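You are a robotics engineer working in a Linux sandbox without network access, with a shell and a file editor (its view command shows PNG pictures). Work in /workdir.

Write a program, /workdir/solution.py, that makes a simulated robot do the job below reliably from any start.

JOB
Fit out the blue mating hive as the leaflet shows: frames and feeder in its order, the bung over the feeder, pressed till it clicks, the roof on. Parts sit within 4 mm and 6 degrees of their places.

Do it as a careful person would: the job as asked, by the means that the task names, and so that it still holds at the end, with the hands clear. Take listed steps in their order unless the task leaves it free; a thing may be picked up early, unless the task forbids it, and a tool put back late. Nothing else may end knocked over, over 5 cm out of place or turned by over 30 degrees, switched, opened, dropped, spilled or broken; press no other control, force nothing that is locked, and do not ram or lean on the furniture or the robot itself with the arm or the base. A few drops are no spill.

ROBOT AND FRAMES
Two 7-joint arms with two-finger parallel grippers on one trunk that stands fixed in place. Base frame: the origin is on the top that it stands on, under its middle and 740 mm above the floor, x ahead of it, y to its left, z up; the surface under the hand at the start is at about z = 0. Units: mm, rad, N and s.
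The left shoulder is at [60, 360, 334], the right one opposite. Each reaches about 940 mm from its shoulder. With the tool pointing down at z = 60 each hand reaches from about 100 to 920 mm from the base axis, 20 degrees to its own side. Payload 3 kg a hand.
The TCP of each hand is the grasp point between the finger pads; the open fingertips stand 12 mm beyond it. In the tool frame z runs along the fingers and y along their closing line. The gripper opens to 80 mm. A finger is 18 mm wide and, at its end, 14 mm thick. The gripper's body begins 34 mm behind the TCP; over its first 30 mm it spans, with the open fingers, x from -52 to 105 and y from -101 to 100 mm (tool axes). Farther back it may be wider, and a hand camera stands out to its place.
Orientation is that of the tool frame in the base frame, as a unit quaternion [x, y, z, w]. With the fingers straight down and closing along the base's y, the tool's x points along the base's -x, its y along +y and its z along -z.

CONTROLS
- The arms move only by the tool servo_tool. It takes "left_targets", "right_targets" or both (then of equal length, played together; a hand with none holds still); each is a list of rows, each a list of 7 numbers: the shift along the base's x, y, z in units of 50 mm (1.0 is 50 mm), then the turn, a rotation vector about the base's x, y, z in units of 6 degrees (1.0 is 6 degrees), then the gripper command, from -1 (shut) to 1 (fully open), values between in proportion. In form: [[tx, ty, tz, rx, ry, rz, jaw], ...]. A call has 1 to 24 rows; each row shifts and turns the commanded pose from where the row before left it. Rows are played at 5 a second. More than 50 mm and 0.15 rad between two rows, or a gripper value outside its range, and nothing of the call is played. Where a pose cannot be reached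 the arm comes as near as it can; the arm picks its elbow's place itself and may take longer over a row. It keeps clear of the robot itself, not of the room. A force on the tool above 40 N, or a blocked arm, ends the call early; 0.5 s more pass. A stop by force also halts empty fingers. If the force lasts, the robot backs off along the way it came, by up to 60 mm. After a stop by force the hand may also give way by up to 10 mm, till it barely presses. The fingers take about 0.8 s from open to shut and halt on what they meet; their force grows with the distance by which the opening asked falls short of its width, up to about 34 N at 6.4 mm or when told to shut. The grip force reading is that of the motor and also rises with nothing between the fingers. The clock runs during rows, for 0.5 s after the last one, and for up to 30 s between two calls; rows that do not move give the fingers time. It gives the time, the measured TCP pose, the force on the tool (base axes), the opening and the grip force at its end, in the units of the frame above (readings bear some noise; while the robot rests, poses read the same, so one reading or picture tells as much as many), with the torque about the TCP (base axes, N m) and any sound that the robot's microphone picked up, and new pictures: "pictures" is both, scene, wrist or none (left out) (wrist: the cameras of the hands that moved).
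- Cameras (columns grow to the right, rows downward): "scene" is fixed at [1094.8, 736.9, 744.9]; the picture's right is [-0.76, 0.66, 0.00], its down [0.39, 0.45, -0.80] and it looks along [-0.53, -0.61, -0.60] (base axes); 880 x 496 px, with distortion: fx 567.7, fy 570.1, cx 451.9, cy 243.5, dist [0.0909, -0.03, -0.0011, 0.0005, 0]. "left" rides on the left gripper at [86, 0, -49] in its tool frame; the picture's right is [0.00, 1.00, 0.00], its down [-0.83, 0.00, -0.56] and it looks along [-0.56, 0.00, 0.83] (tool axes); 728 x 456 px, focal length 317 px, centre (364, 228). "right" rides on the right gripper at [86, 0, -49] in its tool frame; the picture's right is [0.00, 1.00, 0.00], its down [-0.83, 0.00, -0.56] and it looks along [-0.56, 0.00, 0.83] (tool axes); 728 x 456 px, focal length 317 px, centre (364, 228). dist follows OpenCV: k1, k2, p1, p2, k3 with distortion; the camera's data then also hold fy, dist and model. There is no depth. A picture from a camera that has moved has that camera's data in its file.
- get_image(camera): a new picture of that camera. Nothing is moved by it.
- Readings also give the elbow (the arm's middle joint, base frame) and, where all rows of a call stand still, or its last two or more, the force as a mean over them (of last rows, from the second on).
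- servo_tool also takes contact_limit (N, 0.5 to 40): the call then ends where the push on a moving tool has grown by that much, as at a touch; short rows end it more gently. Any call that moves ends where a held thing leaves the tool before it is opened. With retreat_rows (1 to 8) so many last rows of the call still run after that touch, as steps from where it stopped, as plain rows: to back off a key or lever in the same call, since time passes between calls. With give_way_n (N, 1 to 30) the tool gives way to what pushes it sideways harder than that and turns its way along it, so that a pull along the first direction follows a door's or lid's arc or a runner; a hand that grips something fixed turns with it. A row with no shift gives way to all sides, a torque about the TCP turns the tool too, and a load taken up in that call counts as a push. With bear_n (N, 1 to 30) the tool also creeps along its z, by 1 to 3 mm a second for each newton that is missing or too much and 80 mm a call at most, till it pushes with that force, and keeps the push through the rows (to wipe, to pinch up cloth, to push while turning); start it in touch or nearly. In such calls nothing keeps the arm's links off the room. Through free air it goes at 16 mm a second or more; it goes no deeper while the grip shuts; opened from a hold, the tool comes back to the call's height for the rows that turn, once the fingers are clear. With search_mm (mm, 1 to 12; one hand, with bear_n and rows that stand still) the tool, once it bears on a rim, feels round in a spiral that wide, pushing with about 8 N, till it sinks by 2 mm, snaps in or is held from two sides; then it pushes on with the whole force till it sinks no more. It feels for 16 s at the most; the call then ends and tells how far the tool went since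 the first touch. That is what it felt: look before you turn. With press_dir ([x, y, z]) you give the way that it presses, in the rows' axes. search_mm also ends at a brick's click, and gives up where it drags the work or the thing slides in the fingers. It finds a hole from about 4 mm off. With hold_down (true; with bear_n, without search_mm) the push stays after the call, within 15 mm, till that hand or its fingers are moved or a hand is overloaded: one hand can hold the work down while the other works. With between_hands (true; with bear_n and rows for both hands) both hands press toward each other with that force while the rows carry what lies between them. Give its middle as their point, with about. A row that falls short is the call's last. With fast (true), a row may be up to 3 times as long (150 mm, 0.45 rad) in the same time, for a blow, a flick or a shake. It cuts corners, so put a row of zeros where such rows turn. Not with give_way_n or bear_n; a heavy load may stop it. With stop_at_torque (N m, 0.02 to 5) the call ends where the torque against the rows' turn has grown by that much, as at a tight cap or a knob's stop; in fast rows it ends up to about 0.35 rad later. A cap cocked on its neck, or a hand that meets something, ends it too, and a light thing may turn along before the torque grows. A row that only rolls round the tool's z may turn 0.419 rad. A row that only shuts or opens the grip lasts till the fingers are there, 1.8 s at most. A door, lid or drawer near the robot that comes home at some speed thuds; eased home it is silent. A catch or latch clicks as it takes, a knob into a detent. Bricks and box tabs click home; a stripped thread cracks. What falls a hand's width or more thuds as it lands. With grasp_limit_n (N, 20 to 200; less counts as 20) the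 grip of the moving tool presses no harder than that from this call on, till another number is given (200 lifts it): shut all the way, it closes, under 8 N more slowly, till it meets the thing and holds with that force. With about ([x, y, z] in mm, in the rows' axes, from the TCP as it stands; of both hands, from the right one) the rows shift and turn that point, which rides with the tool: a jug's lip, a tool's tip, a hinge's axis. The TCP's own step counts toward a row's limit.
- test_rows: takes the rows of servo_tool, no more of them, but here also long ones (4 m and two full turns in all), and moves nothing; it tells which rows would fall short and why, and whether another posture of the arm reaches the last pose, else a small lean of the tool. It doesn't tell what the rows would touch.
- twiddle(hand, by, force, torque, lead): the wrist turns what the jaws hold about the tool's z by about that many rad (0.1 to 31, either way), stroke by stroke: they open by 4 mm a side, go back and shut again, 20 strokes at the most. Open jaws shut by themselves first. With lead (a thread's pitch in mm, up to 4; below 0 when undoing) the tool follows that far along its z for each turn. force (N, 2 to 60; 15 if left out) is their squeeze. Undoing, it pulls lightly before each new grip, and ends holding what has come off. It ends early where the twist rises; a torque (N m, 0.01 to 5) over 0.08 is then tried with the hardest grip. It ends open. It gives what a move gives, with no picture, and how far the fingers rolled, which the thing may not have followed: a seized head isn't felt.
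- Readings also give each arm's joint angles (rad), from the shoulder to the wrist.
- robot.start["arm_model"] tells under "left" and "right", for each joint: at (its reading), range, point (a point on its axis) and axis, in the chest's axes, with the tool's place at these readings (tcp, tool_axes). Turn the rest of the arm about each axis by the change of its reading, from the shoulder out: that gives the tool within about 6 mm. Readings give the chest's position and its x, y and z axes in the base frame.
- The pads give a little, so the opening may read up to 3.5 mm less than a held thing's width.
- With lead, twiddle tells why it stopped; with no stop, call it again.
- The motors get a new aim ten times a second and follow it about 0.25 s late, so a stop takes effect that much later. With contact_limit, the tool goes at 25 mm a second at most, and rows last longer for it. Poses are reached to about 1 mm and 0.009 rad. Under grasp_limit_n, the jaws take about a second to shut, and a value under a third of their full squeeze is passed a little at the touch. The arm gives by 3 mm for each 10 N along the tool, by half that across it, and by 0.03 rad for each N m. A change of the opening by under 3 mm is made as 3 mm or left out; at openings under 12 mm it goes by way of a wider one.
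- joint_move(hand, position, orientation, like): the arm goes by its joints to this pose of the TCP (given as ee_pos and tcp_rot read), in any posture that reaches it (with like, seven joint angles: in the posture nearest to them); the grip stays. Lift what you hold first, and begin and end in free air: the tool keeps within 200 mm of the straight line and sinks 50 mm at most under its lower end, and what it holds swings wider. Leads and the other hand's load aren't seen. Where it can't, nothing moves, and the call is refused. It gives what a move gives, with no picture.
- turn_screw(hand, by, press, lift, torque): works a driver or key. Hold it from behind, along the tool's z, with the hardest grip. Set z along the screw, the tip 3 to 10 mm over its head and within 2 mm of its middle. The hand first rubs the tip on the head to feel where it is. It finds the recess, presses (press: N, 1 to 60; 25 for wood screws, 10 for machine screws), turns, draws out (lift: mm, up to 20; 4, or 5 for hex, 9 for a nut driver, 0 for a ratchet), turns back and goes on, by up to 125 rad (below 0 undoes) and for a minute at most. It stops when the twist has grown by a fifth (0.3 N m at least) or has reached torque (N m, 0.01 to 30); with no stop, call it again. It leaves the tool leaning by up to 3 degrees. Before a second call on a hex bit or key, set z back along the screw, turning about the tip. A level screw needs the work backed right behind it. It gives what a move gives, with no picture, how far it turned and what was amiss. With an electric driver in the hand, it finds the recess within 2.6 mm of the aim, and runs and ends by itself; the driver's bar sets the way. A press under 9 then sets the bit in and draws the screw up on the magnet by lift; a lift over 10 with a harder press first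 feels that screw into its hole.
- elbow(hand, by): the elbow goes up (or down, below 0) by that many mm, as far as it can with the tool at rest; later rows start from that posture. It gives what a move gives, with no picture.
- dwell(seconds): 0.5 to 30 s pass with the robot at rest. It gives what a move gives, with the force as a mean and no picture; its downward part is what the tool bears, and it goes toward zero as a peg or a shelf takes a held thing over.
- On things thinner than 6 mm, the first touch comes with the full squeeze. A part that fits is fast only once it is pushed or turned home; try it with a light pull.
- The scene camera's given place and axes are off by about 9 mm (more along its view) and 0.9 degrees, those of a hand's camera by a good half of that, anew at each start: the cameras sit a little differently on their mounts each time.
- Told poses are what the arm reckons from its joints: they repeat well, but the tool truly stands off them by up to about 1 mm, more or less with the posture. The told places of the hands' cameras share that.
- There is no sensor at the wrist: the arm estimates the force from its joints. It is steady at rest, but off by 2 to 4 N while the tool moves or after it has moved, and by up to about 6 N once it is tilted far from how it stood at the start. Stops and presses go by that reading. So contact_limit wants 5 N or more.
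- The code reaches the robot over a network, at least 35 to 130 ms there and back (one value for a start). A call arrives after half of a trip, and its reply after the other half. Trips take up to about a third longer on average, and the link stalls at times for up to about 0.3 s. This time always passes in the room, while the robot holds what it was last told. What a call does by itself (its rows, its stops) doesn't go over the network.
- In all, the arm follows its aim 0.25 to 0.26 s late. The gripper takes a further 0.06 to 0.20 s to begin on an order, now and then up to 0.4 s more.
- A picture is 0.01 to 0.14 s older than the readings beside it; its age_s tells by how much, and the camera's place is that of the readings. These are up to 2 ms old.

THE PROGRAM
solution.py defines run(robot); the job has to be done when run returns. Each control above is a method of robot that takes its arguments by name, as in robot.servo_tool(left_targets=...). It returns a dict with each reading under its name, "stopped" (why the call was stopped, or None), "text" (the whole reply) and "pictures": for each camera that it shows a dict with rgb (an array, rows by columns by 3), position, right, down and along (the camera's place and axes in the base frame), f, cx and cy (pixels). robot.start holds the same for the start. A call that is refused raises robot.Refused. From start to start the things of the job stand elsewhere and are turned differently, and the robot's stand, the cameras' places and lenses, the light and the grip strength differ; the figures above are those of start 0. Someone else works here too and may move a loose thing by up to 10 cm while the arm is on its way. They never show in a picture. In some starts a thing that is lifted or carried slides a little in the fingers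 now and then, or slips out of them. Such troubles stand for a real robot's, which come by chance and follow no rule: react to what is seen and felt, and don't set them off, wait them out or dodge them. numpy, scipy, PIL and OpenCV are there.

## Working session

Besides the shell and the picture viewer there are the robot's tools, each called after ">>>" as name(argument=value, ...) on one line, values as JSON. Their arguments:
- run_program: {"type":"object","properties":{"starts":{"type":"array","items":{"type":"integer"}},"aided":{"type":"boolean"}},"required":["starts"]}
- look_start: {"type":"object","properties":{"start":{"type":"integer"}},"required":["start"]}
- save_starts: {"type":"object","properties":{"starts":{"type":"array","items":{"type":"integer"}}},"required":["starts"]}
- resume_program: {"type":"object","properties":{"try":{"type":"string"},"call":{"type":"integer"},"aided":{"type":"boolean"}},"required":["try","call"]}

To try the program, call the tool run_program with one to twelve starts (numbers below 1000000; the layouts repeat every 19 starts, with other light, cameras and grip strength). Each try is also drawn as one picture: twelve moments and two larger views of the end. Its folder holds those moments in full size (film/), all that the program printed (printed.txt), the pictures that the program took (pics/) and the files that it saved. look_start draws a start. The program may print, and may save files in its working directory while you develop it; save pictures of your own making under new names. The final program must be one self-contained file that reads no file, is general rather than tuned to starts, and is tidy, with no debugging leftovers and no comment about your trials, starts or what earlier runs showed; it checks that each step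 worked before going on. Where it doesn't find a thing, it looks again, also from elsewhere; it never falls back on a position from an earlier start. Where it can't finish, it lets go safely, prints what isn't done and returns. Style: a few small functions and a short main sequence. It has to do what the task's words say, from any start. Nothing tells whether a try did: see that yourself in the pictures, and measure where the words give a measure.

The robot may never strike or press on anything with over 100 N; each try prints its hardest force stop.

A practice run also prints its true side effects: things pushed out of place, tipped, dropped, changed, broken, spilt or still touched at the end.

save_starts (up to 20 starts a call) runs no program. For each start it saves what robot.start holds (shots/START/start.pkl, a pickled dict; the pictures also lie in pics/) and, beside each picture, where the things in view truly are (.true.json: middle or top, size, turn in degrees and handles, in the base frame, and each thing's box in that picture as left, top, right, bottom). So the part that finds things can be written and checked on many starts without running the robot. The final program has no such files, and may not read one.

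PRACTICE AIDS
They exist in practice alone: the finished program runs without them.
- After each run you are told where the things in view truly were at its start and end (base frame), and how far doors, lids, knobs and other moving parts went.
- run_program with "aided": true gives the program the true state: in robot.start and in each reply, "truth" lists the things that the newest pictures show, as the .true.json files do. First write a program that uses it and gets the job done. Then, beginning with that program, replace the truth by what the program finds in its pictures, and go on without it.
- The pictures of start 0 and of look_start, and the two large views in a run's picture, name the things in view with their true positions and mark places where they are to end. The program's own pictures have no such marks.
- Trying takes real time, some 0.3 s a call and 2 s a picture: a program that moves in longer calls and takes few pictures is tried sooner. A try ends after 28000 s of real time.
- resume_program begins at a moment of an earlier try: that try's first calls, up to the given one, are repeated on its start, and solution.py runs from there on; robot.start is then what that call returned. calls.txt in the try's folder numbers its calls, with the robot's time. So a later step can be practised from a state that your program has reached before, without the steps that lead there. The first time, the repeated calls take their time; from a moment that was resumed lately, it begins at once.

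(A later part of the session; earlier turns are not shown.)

```bash
cd /workdir && wc -l src/*.py && cat src/s1_geom.py src/s2_parts.py
```

```text
  167 src/s1_geom.py
  177 src/s2_parts.py
  219 src/s3_see.py
  120 src/s4_arm.py
  494 src/s5_job.py
 1177 total
"""Fits out the mating hive: floor slide, entrance block, frames, crown board, queen cage, bung, roof.

Things are found by fitting models of their edges to the hand cameras' pictures. A held part is lined
up with its place in one picture that shows both. Poses are 4 x 4 matrices; units are mm and degrees.
"""
from bisect import bisect
from contextlib import suppress
from dataclasses import dataclass
from functools import cache
from itertools import chain, pairwise, product

import cv2
import numpy as np
from scipy.spatial import ConvexHull
from scipy.spatial.transform import Rotation

inv = np.linalg.inv
norm = np.linalg.norm


class Setback(Exception):
    """A step did not work."""


# ---------------------------------------------------------------- poses

def pose(x=0., y=0., z=0., yaw=0., pitch=0., roll=0.):
    T = np.eye(4)
    T[:3, :3] = Rotation.from_euler('ZYX', [yaw, pitch, roll], degrees=True).as_matrix()
    T[:3, 3] = x, y, z
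    return T


def twist(step):
    """The pose for a shift and a rotation vector."""
    T = np.eye(4)
    T[:3, :3] = cv2.Rodrigues(np.radians(step[3:]))[0]
    T[:3, 3] = step[:3]
    return T


def step_between(A, B):
    """The shift and the rotation vector, in the base's axes, that lead from pose A to pose B."""
    turn = Rotation.from_matrix(B[:3, :3] @ A[:3, :3].T)
    return np.r_[B[:3, 3] - A[:3, 3], turn.as_rotvec(degrees=True)]


def close(A, B, distance, angle):
    step = step_between(A, B)
    return norm(step[:3]) <= distance and norm(step[3:]) <= angle


def apply(T, points):
    return np.asarray(points, float) @ T[:3, :3].T + T[:3, 3]


def heading(T):
    return np.degrees(np.arctan2(T[1, 0], T[0, 0]))


def wrap(angle):
    return (angle + 180) % 360 - 180


def raised(T, height):
    return pose(z=height) @ T


DOWN = pose(pitch=180)


def tool(x, y, z, yaw=0., lean=0., roll=0.):
    """A tool pose. At yaw 0 the camera is on the robot's side; a lean above 0 lifts the camera."""
    return pose(x, y, z, yaw, lean, roll) @ DOWN


def tool_angles(T):
    return Rotation.from_matrix((T @ DOWN)[:3, :3]).as_euler('ZYX', degrees=True)


# ---------------------------------------------------------------- shapes

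XY, XZ, YZ = (0, 1, 2), (0, 2, 1), (1, 2, 0)


def prism(outline, low, high, axes=XY):
    corners = np.zeros((2, len(outline), 3))
    corners[:, :, axes[:2]] = outline
    corners[:, :, axes[2]] = [[low], [high]]
    return corners


def rectangle(x0, x1, y0, y1):
    return [(x0, y0), (x1, y0), (x1, y1), (x0, y1)]


def circle(x, radius):
    return [(x + radius * np.cos(a), radius * np.sin(a)) for a in np.arange(24) * np.pi / 12]


def tongue(half, length, cut_x, cut_y):
    """Outline of a plate whose leading corners are cut off."""
    right = [(half, 0), (half, length - cut_y), (half - cut_x, length)]
    return right + [(-x, y) for x, y in right[::-1]]


def box(x0, x1, y0, y1, z0, z1):
    return prism(rectangle(x0, x1, y0, y1), z0, z1)


def cone(low, high, low_radius, high_radius):
    return np.array([prism(circle(0, r), z, z)[0] for z, r in ((low, low_radius), (high, high_radius))])


def loop(outline, level, axes=XY):
    ring = prism(outline, level, level, axes)[0]
    return list(zip(ring, np.roll(ring, -1, 0)))


class Shape:
    """Convex solids, whose edges count where they form the outline, and lines that count on a face.

    Cores are solids that have no edges to look for but the given rims.
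    """

    def __init__(self, solids, lines=(), colour=None, spacing=4., cores=(), rims=()):
        self.colour = colour
        bodies = [s.reshape(-1, 3) for s in [*solids, *cores]]
        self.corners = np.concatenate(bodies)
        self.middle = (self.corners.min(0) + self.corners.max(0)) / 2
        self.radius = norm(self.corners[:, :2], axis=1).max()
        self.planes = [np.unique(ConvexHull(b).equations.round(6), axis=0) for b in bodies]
        edges = [(a, b, True) for a, b in lines] + [(a, b, False) for a, b in rims]
        for low, high in solids:
            for starts, ends in ((low, np.roll(low, -1, 0)), (high, np.roll(high, -1, 0)), (low, high)):
                edges += [(a, b, False) for a, b in zip(starts, ends)]
        samples = []
        for a, b, marked in edges:
            a, way = np.array(a, float), np.subtract(b, a)
            count = max(1, int(norm(way) / spacing))
            samples += [(a + way * (k + .5) / count, way / norm(way), marked) for k in range(count)]
        self.points, self.tangents, self.marked = map(np.array, zip(*samples))

    def entry(self, T, eye, targets):
        """How far along each ray from eye (0) to its target (1) the shape begins; inf for a miss."""
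        back = inv(T)
        eye = apply(back, eye)
        rays = apply(back, targets) - eye
        first = np.full(len(rays), np.inf)
        for planes in self.planes:
            slope = planes[:, :3] @ rays.T + 1e-12
            cross = -(planes[:, :3] @ eye + planes[:, 3])[:, None] / slope
            enter = np.where(slope < 0, cross, 0).max(0)
            leave = np.where(slope > 0, cross, np.inf).min(0)
            first = np.minimum(first, np.where(enter < leave, enter, np.inf))
        return first

    def tops(self, points):
        """The height of the shape over these points; -inf beside it."""
        return 1e6 * (1 - self.entry(np.eye(4), [0, 0, 1e6], points * [1, 1, 0]))

    def gap(self, T, points):
        """The least distance, up to 30, of the points from the shape and from the room beneath it."""
        local = apply(inv(T), points)
        near = (local < self.corners.max(0) + 30).all(1) & (local[:, :2] > self.corners.min(0)[:2] - 30).all(1)
        sides = [p[p[:, 2] > -.5] for p in self.planes]
        return min((p[:, :3] @ local[near].T + p[:, 3:]).max(0).min(initial=30) for p in sides)


def hive_shape():
    walls = [box(-134, 134, -78, -69.3, 12, 157), box(-134, 134, 69.3, 78, 12, 157),
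             box(-134, -124.8, -78, 78, 12, 157), box(124.8, 134, -78, 78, 12, 157)]
    lining = [box(-134, 134, -78, -58, 12, 138), box(-134, 134, 58, 78, 12, 138), box(-134, 134, -78, 78, 12, 20),
              box(-134, -118, -78, 78, 12, 150), box(118, 134, -78, 78, 12, 150)]
    rim = loop(rectangle(-134, 134, -78, 78), 157) + loop(rectangle(-124.8, 124.8, -69.3, 69.3), 157)
    notches = [((x + side, 58 * end, 149.5), (x + side, 67.5 * end, 149.5))
               for x, side, end in product(range(-90, 91, 36), (-9.5, 9.5), (-1, 1))]
    landing = rectangle(28.4, 112, -95.5, -78)
    front = (loop(rectangle(-76.2, 76.2, 20.2, 29.5), -78, XZ) + loop(rectangle(34.6, 105.8, 44, 61.6), -78, XZ)[1:]
             + loop(landing, 38) + loop(landing, 44))
    return Shape(walls + [prism(landing, 38, 44)], rim + notches + front, 'blue', 4, lining)


def frame_shape(colour, thickness):
    return Shape([box(-9, 9, -67, 67, -10, 0)], loop(rectangle(-9, 9, -67, 67), 0)[1::2], colour, 3,
                 [box(-thickness / 2, thickness / 2, -53, 53, -94, -10)])


def crown_shape():
    lines = (loop(rectangle(-43, -29, -17.5, 17.5), 8) + loop(circle(90, 13), 8)
             + loop(rectangle(11.3, 25.8, -34, 34), 28) + loop(rectangle(-124, 124, -68.5, 68.5), 8))
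    return Shape([box(-124, 124, -68.5, 68.5, 0, 8), box(11.3, 25.8, -34, 34, 8, 28)], lines, 'wood')


def fitted_crown_shape():
    """In the hive the board's outer edges cannot be told from the hive's, so its two openings stand for it."""
    slot, hole = rectangle(-43, -29, -17.5, 17.5), circle(90, 13)
    ring = [prism([a[:2], b[:2], d[:2], c[:2]], 0, 8) for (a, b), (c, d) in zip(loop(hole, 0), loop(circle(90, 25), 0))]
    bars = [box(*xs, -68.5, 68.5, 0, 8) for xs in ((-124, -43), (-29, 76), (104, 124))]
    rails = [box(-124, 124, *ys, 0, 8) for ys in ((-68.5, -17.5), (17.5, 68.5))]
    return Shape([], colour='wood', spacing=1.5, cores=[*ring, *bars, *rails, box(11.3, 25.8, -34, 34, 8, 28)],
                 rims=[edge for outline in (slot, hole) for z in (0, 8) for edge in loop(outline, z)])


def roof_shape():
    gable = [(-92, 22), (92, 22), (92, 24), (0, 57), (-92, 24)]
    lines = (loop(rectangle(-60, 60, -7.7, 7.7), 78) + [((-146, 0, 57), (146, 0, 57))]
             + loop(gable, -146, YZ)[2:4] + loop(gable, 146, YZ)[2:4] + loop(rectangle(-146, 146, -92, 92), 24)[::2])
    return Shape([prism(gable, -146, 146, YZ), box(-60, 60, -7.7, 7.7, 54, 78), box(-140, 140, -86, 86, 0, 22)],
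                 lines, 'metal')


SLIDE = Shape([prism(tongue(75.5, 130, 3.4, 8), 0, 7.2), box(-40, 40, -5, 0, 0, 13), box(-6, 6, -46, -5, 0, 21.5)],
              colour='white', spacing=3)
BLOCK = Shape([prism(tongue(35, 19, 2.6, 3), 9.5, 13), prism(tongue(35, 16.6, 2.6, 1), 9.5, 16),
               box(-35, 10, 0, 18.5, 0, 9.5), box(26, 35, 0, 18.5, 0, 9.5), box(-38.8, 38.8, -4, 0, 9.5, 20),
               box(-6, 6, -28.8, -4, 0, 17.8)], colour='red', spacing=2)
CAGE = Shape([box(-6.5, 6.5, -17, 17, 0, 52.5), box(-11, 11, -22, 22, 52.5, 55.4), box(-6.2, 6.2, -16, 16, 55.4, 72)],
             colour='orange', spacing=2)
BUNG = Shape([cone(0, 8, 11, 12.5), cone(8, 20, 17, 17), cone(20, 22, 17, 15.7)], colour='brown', spacing=2)
STAND = Shape([box(5, 75, -24, 24, 18, 66), box(-80, 80, -28, 28, 10, 18)],
              loop(rectangle(5, 75, -24, 24), 66) + loop(rectangle(-80, 80, -28, 28), 18), 'wood', 3)
RACK_BAY = Shape([box(-24, 24, -73, -54, -116, -6), box(-24, 24, 54, 73, -116, -6)])

FINGER = Shape([box(-11, 11, -2, 17, -14, 14), prism([(3, -14), (17, -14), (33, -45), (3, -45)], -13, 13, YZ)])
HAND = Shape([box(-23, 23, -101, 101, -105, -34), box(-8, 8, -101, 101, -105, -34), box(-52, 32, -18, 18, -80, -42),
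              box(70, 105, -15, 15, -85, -48), box(30, 70, -15, 15, -85, -60), box(-55, 55, -55, 55, -230, -105)],
             spacing=9)
WRIST = Shape([prism(circle(88, 55), -110, 110, XZ)], spacing=30)
FINGERTIP = Shape([box(-9, 9, 0, 14, -3, 12), box(-12, 12, 0, 29, -34, -22)], spacing=6)


# ---------------------------------------------------------------- things

@dataclass(eq=False)
class Thing:
    """Something on the table. Its pose T follows its parent, which is an arm, another thing or none."""
    name: str
    shape: Shape
    floor: float            # the height of its origin when it stands on its mat
    turn: int               # the turn after which it looks the same
    local = None
    parent = None

    @property
    def T(self):
        return self.local if self.parent is None else self.parent.T @ self.local

    def put(self, T, parent=None):
        self.parent, self.local = parent, T if parent is None else inv(parent.T) @ T

    def flat(self):
        return pose(*self.T[:2, 3], self.floor, heading(self.T))


@dataclass(eq=False)
class Part(Thing):
    """A thing that is taken by a handle and fitted into its host."""
    tips: tuple             # where the fingertips go
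    width: float            # of the handle
    opening: float          # of the fingers on their way to the handle
    host: Thing = None
    seat: np.ndarray = None
    depth: float = 0        # how far it goes into the host
    stops: tuple = ()       # two distances from the seat at which it is lined up
    way: tuple = (0, 0, 1)  # the way out of the host
    yaws: tuple = (90, -90)
    lean: float = None      # the only lean at which a hand can bring it to its seat
    short: float = 0        # the last of its way, which the fingertips push
    droop: float = 0        # how far it may swing down about its handle
    peg: bool = False       # it goes into a hole that can be felt for
    cants: tuple = (0,)     # sideways tilts of the hand that it follows when it is gripped
    rises: tuple = (0,)     # how much higher it may be gripped where room is short
    fitted: Shape = None    # what is seen of it in its seat, if that is not its shape
    home: np.ndarray = None

    def hold(self, yaw, lean):
        """The pose of the tool on the handle, in the part's axes."""
        length = 12 * np.cos(np.radians(lean)) + 9 * abs(np.sin(np.radians(lean)))
        return raised(tool(*self.tips, yaw, lean), length)

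    def holds(self):
        """The holds to choose from, each with how much it is disliked."""
        return [(abs(lean) / 2 + 2 * rise, raised(self.hold(yaw, lean), rise))
                for yaw, lean, rise in product(self.yaws, (0, 15, -15, 28), self.rises)]

    def seats(self):
        return [self.seat @ pose(yaw=yaw) for yaw in range(0, 360, max(self.turn, 60)) if self.host]

    def outside(self, seat, distance):
        """Its pose at a distance before a seat."""
        return self.host.T @ pose(*np.multiply(self.way, distance)) @ seat

    def distance(self, seat):
        """How far it still has to go into its host."""
        return (apply(inv(self.host.T), self.T[:3, 3]) - seat[:3, 3]) @ self.way

    def settle(self, leeway=3):
        """Tells whether it is in its seat; if so, it goes with its host from now on."""
        for seat in self.seats():
            goal = self.outside(seat, 0)
            if abs(self.distance(seat)) < 2.5 and close(self.T, goal, leeway, 5 if self.turn > 1 else 180):
                self.put(goal, self.host)
                self.floor, self.shape = goal[2, 3], self.fitted or self.shape
                return True
        return False


def frame(hive, x, colour):
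    name, thickness, grip = ('feeder', 24, 9.5) if colour == 'green' else (f'{colour} frame', 16, 13.5)
    return Part(name, frame_shape(colour, thickness), 116, 180, (0, 0, -grip), 18, 27, hive, pose(x, 0, 150),
                8, (125, 24), cants=(0, 5, -5, 9, -9, 12, -12), rises=(0, grip - 8))


class Kit:
    """The hive and its parts, as the leaflet shows them."""

    def __init__(self):
        hive = self.hive = Part('hive body', hive_shape(), 0, 180, (0, 68, 116), 20, 50, yaws=(0, 180))
        self.slide = Part('floor slide', SLIDE, 10, 360, (0, -35, 2.5), 12, 32, hive, pose(0, -78, 21.3),
                          130, (162, 139), (0, -1, 0), lean=-20, short=13, droop=30)
        self.block = Part('entrance block', BLOCK, 10, 360, (0, -21, 2.5), 12, 32, hive, pose(70.2, -78, 44.8),
                          19, (48, 27), (0, -1, 0), lean=-28, short=13, droop=30)
        self.frames = [frame(hive, 36 * k - 90, colour)
                       for k, colour in enumerate(('yellow', 'brown', 'brown', 'yellow', 'yellow', 'green'))]
        self.crown = Part('crown board', crown_shape(), 10, 360, (18.5, 0, 11), 14.5, 36, hive, pose(z=150),
                          7, (100, 18), fitted=fitted_crown_shape())
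        self.cage = Part('queen cage', CAGE, 11, 180, (0, 0, 58), 12.4, 32, self.crown, pose(-36, 0, -44.5),
                         52.5, (90, 62), peg=True)
        self.bung = Part('bung', BUNG, 21, 1, (0, 0, 10.5), 34, 52, self.crown, pose(90), 8, (50, 20),
                         yaws=range(0, 360, 30), peg=True)
        self.roof = Part('roof', roof_shape(), 11, 180, (0, 0, 60), 15.5, 36, hive, pose(z=147), 12, (60, 25),
                         yaws=(0, 180))
        self.parts = [self.slide, self.block, *self.frames, self.crown, self.cage, self.bung, self.roof]
        self.stand = Thing('stand', STAND, 0, 360)
        self.things = [hive, *self.parts, self.stand]

    def placed(self, *but):
        """Shape and pose of all things whose place is known."""
        return [(t.shape, t.T) for t in self.things if t.local is not None and t not in but]

    def room(self, points, *but):
        """How far the points keep from all things."""
        return min([30] + [shape.gap(T, points) for shape, T in self.placed(*but)])
```

```bash
cd /workdir && cat src/s3_see.py
```

```text
# ---------------------------------------------------------------- seeing

# The ranges of log(red / green), log(blue / green) and log(green).
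COLOURS = {'blue': [(-.7, .08), (-.22, .7), (2, 6)], 'white': [(-.04, .2), (-.32, .05), (4.9, 6)],
           'red': [(.72, 2), (-.5, 0), (2, 6)], 'orange': [(.56, 1.5), (-2, -.55), (3, 6)],
           'yellow': [(0, .28), (-1.6, -.55), (4.6, 6)], 'green': [(-1.5, -.25), (-1.6, -.35), (2, 6)],
           'brown': [(.28, .65), (-.54, -.05), (2, 4.5)], 'wood': [(.28, .62), (-1, -.48), (3.5, 6)],
           'metal': [(-.1, .27), (-.44, .1), (2, 6)]}


def likeness(rgb, colour):
    """0 to 1 for each pixel: how well it suits the named colour."""
    r, g, b = np.moveaxis(np.log(rgb + 6), -1, 0)
    fits = [np.clip(1 + np.minimum(value - low, high - value) / fade, 0, 1)
            for value, (low, high), fade in zip((r - g, b - g, g), COLOURS[colour], (.08, .12, .3))]
    return fits[0] * fits[1] * fits[2]


class View:
    """One picture of a hand camera, with the poses of the tool and of the camera (eye)."""

    def __init__(self, picture, tool_pose, mount, opening, slack=(.5, .15)):
        self.rgb, self.slack = picture['rgb'].astype(np.float32), slack
        self.focus, self.centre = picture['f'], np.array([picture['cx'], picture['cy']]) - .5
        self.tool, self.eye = tool_pose, tool_pose @ mount
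        self.fingers = [(FINGER, tool_pose @ pose(yaw=turn) @ pose(y=opening / 2)) for turn in (0, 180)]

    def project(self, points, eye):
        local = apply(inv(eye), points)
        return local[..., :2] / np.maximum(local[..., 2:], 1) * self.focus + self.centre

    def inside(self, pixels):
        return ((pixels > 4) & (pixels < np.array(self.rgb.shape[1::-1]) - 5)).all(-1)

    def sample(self, pixels):
        pixels = pixels.astype(np.float32)
        return cv2.remap(self.rgb, pixels[..., 0], pixels[..., 1], cv2.INTER_LINEAR, None, cv2.BORDER_REPLICATE)

    def shows(self, points, eye, blockers):
        """Which of the points are in the picture and hidden by nothing."""
        shown = self.inside(self.project(points, eye)) & ((points - eye[:3, 3]) @ eye[:3, 2] > 20)
        limit = 1 - .8 / norm(points - eye[:3, 3], axis=1)
        for shape, T in [*blockers, *self.fingers]:
            shown[shown] = shape.entry(T, eye[:3, 3], points[shown]) > limit[shown]
        return shown


def visible_edges(view, eye, shape, T, blockers):
    """The shape's edge points that this view should show: index, pixel, outward normal, on the outline."""
    points = apply(T, shape.points)
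    index = np.flatnonzero(view.shows(points, eye, [(shape, T), *blockers]))
    points = points[index]
    pixels = view.project(points, eye)
    along = view.project(points + shape.tangents[index] @ T[:3, :3].T, eye) - pixels
    grain = norm(points - eye[:3, 3], axis=1) / view.focus
    normals = along @ [[0, 1], [-1, 0]] / (norm(along, axis=1, keepdims=True) + 1e-9)
    aside = normals @ eye[:3, :2].T * .7 * grain[:, None]
    before, behind = [np.isfinite(shape.entry(T, eye[:3, 3], points + s * aside)) for s in (1, -1)]
    normals[before] *= -1
    outline = before != behind
    use = np.where(shape.marked[index], before & behind, outline) & (norm(along, axis=1) * grain > .25)
    return index[use], pixels[use], normals[use], outline[use]


def match_edges(view, eye, shape, T, blockers, reach):
    """Pairs model edge points with picture edges up to reach pixels off; also counts those looked for."""
    index, pixels, normals, outline = visible_edges(view, eye, shape, T, blockers)
    if not len(index):
        return index, pixels, normals, 0
    offsets = np.arange(-2 * reach - 8, 2 * reach + 9) / 2
    across = pixels[:, None] + offsets[:, None] * normals[:, None]
    along = (normals @ [[0, 1], [-1, 0]])[:, None]
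    profile = sum(view.sample(across + s * along) for s in (-1.5, 0, 1.5)) / 3
    change = norm(profile[:, 4:] - profile[:, :-4], axis=2)
    before, step, after = change[:, 3:-5], change[:, 4:-4], change[:, 5:-3]
    contrast = step / (norm(profile[:, 6:-6], axis=2) + 60)
    suits = likeness(profile, shape.colour)
    border = np.where(outline[:, None], suits[:, 1:-11] * (1 - suits[:, 11:-1]), 0)
    score = np.sqrt(contrast) * (.25 + border) * np.exp(-(offsets[6:-6] / reach) ** 2)
    score *= (step >= before) & (step > after) & (contrast > .035)
    pick = np.arange(len(index)), score.argmax(1)
    bend = np.minimum(before[pick] - 2 * step[pick] + after[pick], -1e-6)
    shift = offsets[6:-6][pick[1]] + .25 * (before[pick] - after[pick]) / bend
    found = score[pick] > 0
    return index[found], (pixels + shift[:, None] * normals)[found], normals[found], len(index)


def solve(residuals, sigma, start, softness):
    """Robust least squares for parameters that have a zero-mean prior of the given spread."""
    x = start.copy()
    r = residuals(x)
    J = np.array([(residuals(x + 1e-3 * e) - r) / 1e-3 for e in np.eye(len(x))]).T
    for _ in range(5):
        weighted = J.T / (1 + (r / softness) ** 2) ** 2 / (2 * softness) ** 2
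        x -= np.linalg.solve(weighted @ J + np.diag(sigma ** -2.), weighted @ r + x / sigma ** 2)
        r = residuals(x)
    return x


@dataclass
class Guess:
    """A shape near the pose T, uncertain by sigma along and about the axes of a pivot."""
    shape: Shape
    T: np.ndarray
    sigma: tuple
    pivot: np.ndarray = None
    found: int = 0
    sought: int = 0

    def moved(self, step):
        pivot = self.T if self.pivot is None else self.pivot
        return pivot @ twist(step) @ inv(pivot) @ self.T

    @property
    def support(self):
        return self.found / (self.sought + 5)


def fit(views, guesses, blockers=(), reaches=(8, 5, 3, 2)):
    """Moves the guesses onto the pictures' edges; returns how the camera moved within its slack."""
    spreads = [np.repeat(views[0].slack, 3)] + [np.repeat((.3, .06), 3) / (1 if len(views) > 1 else 100)] * len(views)
    sigma = np.concatenate(spreads + [g.sigma for g in guesses])
    x = np.zeros(len(sigma))

    def unpack(x):
        shared, *steps = x.reshape(-1, 6)
        return ([v.eye @ twist(shared) @ twist(s) for v, s in zip(views, steps)],
                [g.moved(s) for g, s in zip(guesses, steps[len(views):])])

    def errors(x):
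        eyes, poses = unpack(x)
        return [((views[i].project(apply(poses[j], guesses[j].shape.points[index]), eyes[i]) - pixels) * normals).sum(1)
                for (i, j), (index, pixels, normals, _) in matches.items()]

    for reach in reaches:
        eyes, poses = unpack(x)
        placed = [(g.shape, T) for g, T in zip(guesses, poses)]
        matches = {(i, j): match_edges(views[i], eyes[i], *placed[j], [*placed[:j], *placed[j + 1:], *blockers], reach)
                   for i, j in product(range(len(views)), range(len(guesses)))}
        x = solve(lambda x: np.concatenate(errors(x)), sigma, x, reach / 2.5)
    for ((_, j), match), error in zip(matches.items(), errors(x)):
        guesses[j].found += (abs(error) < 1).sum()
        guesses[j].sought += match[3]
    for guess, T in zip(guesses, unpack(x)[1]):
        guess.T = T
    return twist(x[:6])


@cache
def top_probes(shape):
    """Points on the shape's upper edges with their directions, and points on its upper faces."""
    on_top = (abs(shape.tops(shape.points * .998) - shape.points[:, 2]) < 1) | shape.marked
    edges = np.flatnonzero(on_top & (shape.points[:, 2] > shape.tops(shape.points * 1.002) - 1)
                           & (abs(shape.tangents[:, 2]) < .5))
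    edges = edges[::max(1, len(edges) // 70)]
    faces = np.random.default_rng(0).uniform(shape.corners.min(0), shape.corners.max(0), (600, 3))
    faces[:, 2] = shape.tops(faces)
    faces = faces[np.isfinite(faces[:, 2])][:40]
    return shape.points[edges], np.arctan2(shape.tangents[edges, 1], shape.tangents[edges, 0]), faces


def rectified(view, xs, ys, z, colour):
    """Maps of a level plane: how well each cell suits an edge in 12 directions, and the colour."""
    pixels = view.project(np.stack(np.broadcast_arrays(xs[:, None], ys, z), -1), view.eye)
    flat = view.sample(pixels)
    dx, dy = np.gradient(np.log(flat + 25), axis=(0, 1))
    xx, xy, yy = [(a * b).sum(2) for a, b in ((dx, dx), (dx, dy), (dy, dy))]
    shown = view.inside(pixels)
    even, odd = [cv2.blur(m * shown / (xx + yy + .02), (2, 2)) for m in (yy - xx, -2 * xy)]
    maps = [even * np.cos(a) + odd * np.sin(a) for a in np.arange(12) * np.pi / 6]
    return np.float32(maps + [likeness(flat, colour) * shown])


def search(view, shape, z, area, turn, count):
    """The likeliest poses of an upright shape at height z in an area; it repeats after the given turn."""
    cell = 1.6 + shape.radius / 80
    pad = int(shape.radius / cell) + 2
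    xs, ys = [np.arange(low - pad * cell, high + pad * cell, cell) for low, high in area]
    edges, directions, faces = top_probes(shape)
    probes = np.vstack([edges, faces])
    levels, layers = np.unique(((probes[:, 2] - probes[:, 2].max()) / 6).round(), return_inverse=True)
    maps = [rectified(view, xs, ys, z + probes[layers == k, 2].mean(), shape.colour) for k in range(len(levels))]
    rows, columns = len(xs) - 2 * pad, len(ys) - 2 * pad
    best, best_yaw = np.zeros((2, rows, columns), np.float32)
    for yaw in np.arange(0, turn, np.degrees(1.6 * cell / shape.radius)):
        cells = (apply(pose(yaw=yaw), probes)[:, :2] / cell).round().astype(int) + pad
        kinds = np.r_[((np.degrees(directions) + yaw) / 15).round().astype(int) % 12, [12] * len(faces)]
        sums = np.zeros((2, rows, columns), np.float32)
        for layer, kind, (i, j) in zip(layers, kinds, cells):
            sums[kind // 12] += maps[layer][kind, i:i + rows, j:j + columns]
        score = sums[0] * abs(sums[0]) * (sums[1] + 10)
        best_yaw[score > best] = yaw
        best = np.maximum(best, score)
    peaks = np.argwhere((best == cv2.dilate(best, np.ones((7, 7)))) & (best > .25 * best.max()))
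    peaks = peaks[np.argsort(-best[tuple(peaks.T)])[:count]]
    return [pose(xs[i + pad], ys[j + pad], z, best_yaw[i, j]) for i, j in peaks]


def tint(view, shape, T, blockers):
    """How well the upper faces of a shape at T have its colour, as far as they are seen."""
    points = apply(T, top_probes(shape)[2])
    points = points[view.shows(points, view.eye, [(shape, T), *blockers])]
    if not len(points):
        return 0.
    return likeness(view.sample(view.project(points, view.eye)[None]), shape.colour).mean()


def covered_table(views, blockers, area):
    """The points of the table in an area that no view shows as bare wood, as far as they are seen."""
    cells = np.mgrid[slice(*area[0], 3), slice(*area[1], 3), :1][..., 0].transpose(1, 2, 0).astype(float)
    seen, bare = np.zeros((2, *cells.shape[:2]), bool)
    for view in views:
        shown = view.shows(cells.reshape(-1, 3), view.eye, blockers).reshape(seen.shape)
        red, _, blue = np.moveaxis(np.log(view.sample(view.project(cells, view.eye)) + 6), -1, 0)
        seen |= shown
        bare |= shown & (red - blue > .7 * np.percentile((red - blue)[shown], 75)) if shown.any() else False
    return cells[cv2.morphologyEx(np.uint8(seen & ~bare), cv2.MORPH_OPEN, np.ones((5, 5))) > 0]
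```

```bash
cd /workdir && cat src/s4_arm.py
```

```text
# ---------------------------------------------------------------- moving

class Arm:
    """One arm with its camera. All moves start from T, the pose that it last read."""

    def __init__(self, robot, name):
        self.robot, self.name, self.side = robot, name, 1 if name == 'left' else -1
        self.shoulder = np.array([60, 360 * self.side, 334])
        self.jaw, self.load, self.clicked = 1., None, False
        self.read(robot.start)
        picture = robot.start['pictures'][name]
        eye = pose(*picture['position'])
        eye[:3, :3] = Rotation.from_matrix(np.transpose([picture[k] for k in ('right', 'down', 'along')])).as_matrix()
        self.mount, self.slack = inv(self.T) @ eye, (8, .6)

    def read(self, reply):
        self.reply, self.opening = reply, reply[f'{self.name}_gripper_width']
        self.clicked |= any(sound in str(reply.get('heard')) for sound in ('snap', 'click'))
        self.T = pose(*reply[f'{self.name}_ee_pos'])
        self.T[:3, :3] = Rotation.from_quat(reply[f'{self.name}_tcp_rot']).as_matrix()

    def look(self):
        picture = self.robot.get_image(camera=self.name)['pictures'][self.name]
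        return View(picture, self.T, self.mount, self.opening, self.slack)

    def bearing(self, point):
        return np.degrees(np.arctan2(point[1] - self.shoulder[1], point[0] - self.shoulder[0]))

    def easy_yaw(self, point):
        """The yaw that puts the last joint in the middle of its range."""
        return self.bearing(point) - 45 * self.side

    def ease(self, T):
        """How far a pose lies within the arm's reach (mm) and the wrist's range (degrees)."""
        x, y, z = apply(inv(T), self.shoulder)
        span = np.hypot(np.hypot(x, y) - 88, z + 207)
        return min(708 - span, span - 185, 160 - abs(wrap(tool_angles(T)[0] - self.easy_yaw(T[:3, 3]))))

    def wrist(self, T):
        """Points on the wrist, which stands out from the tool's axis toward the shoulder."""
        x, y, _ = apply(inv(T), self.shoulder)
        return apply(T @ pose(z=-207, yaw=np.degrees(np.arctan2(y, x))), WRIST.points)

    def aimed(self, target, distance, yaw, lean):
        """The pose from which the camera looks at a point."""
        T = tool(0, 0, 0, yaw, lean)
        T[:3, 3] = target - apply(T @ self.mount, [0, 0, distance])
        return T

    def line(self, start, goal, step, turn=8.):
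        """Poses from start to goal; large turns go the way that the wrist can follow."""
        first, last = tool_angles(start), tool_angles(goal)
        change = wrap(last[0] - first[0])
        if abs(change) > 15:
            now = self.bearing(self.T[:3, 3]) + self.side * np.degrees(self.reply[f'{self.name}_joint angles'][6])
            easy = self.easy_yaw(goal[:3, 3])
            change = easy + wrap(last[0] - easy) - now - wrap(first[0] - now)
        begin = np.r_[start[:3, 3], first]
        way = np.r_[goal[:3, 3] - start[:3, 3], change, last[1:] - first[1:]]
        count = int(max(norm(way[:3]) / step, abs(way[3:]).sum() / turn)) + 1
        return [tool(*(begin + way * k / count)) for k in range(1, count + 1)]

    def play(self, poses, **options):
        """Goes through the poses; tells whether nothing stopped it."""
        rows = [[*(step_between(A, B) / np.repeat((50, 6), 3)).tolist(), self.jaw]
                for A, B in zip([self.T, *poses], poses)]
        for k in range(0, len(rows), 24):
            self.read(self.robot.servo_tool(**{f'{self.name}_targets': rows[k:k + 24]}, **options))
            if self.load and self.opening < self.load.width - 4:
                part, self.load = self.load, None
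                part.put(part.T)
                raise Setback(f'the {part.name} slipped out')
            if self.reply['stopped']:
                return False
        return True

    def follow(self, poses, **options):
        if not self.play([*poses, poses[-1]], **options) or not close(self.T, poses[-1], 15, 5):
            raise Setback(f'the {self.name} arm was held up')

    def move(self, goal, step=30):
        self.follow(self.line(self.T, goal, step))

    def feel(self, goal, step, force=9):
        """Moves in short steps till the goal or a touch; tells how far it is from the goal."""
        self.play(self.line(self.T, goal, step), contact_limit=force)
        return norm(goal[:3, 3] - self.T[:3, 3])

    def set_opening(self, opening):
        self.jaw = opening / 40 - 1

    def fingers(self, opening):
        self.set_opening(opening)
        self.play([self.T])

    def travel(self, goal, kit):
        """Goes up, across at the least height that clears all things, and down."""
        part = self.load
        load = [apply(part.local @ pose(z=-z), np.r_[part.shape.points, part.shape.corners])
                for z in (0, .7 * part.droop)] if part else []
        points = np.vstack([HAND.points, finger_points(self.opening), *load])
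        sweep = [self.T, *self.line(self.T, goal, 18, 6)]

        def over(poses, height):
            return [raised(T, max(0, height - T[2, 3])) for T in poses]

        def clear(height):
            swept = np.vstack([np.r_[apply(T, points), self.wrist(T)] for T in over(sweep, height)])
            return swept[:, 2].min() > 22 and kit.room(swept, part) > 16

        step, turn = (45, 8) if part else (60, 14)
        across = over([self.T, *self.line(self.T, goal, step, turn)], bisect(range(500), False, key=clear))
        self.follow([*self.line(self.T, across[0], step), *across, across[-1], *self.line(across[-1], goal, 35)],
                    fast=not part)


def finger_points(opening):
    return np.vstack([apply(pose(yaw=turn) @ pose(y=opening / 2), FINGERTIP.points) for turn in (0, 180)])
```

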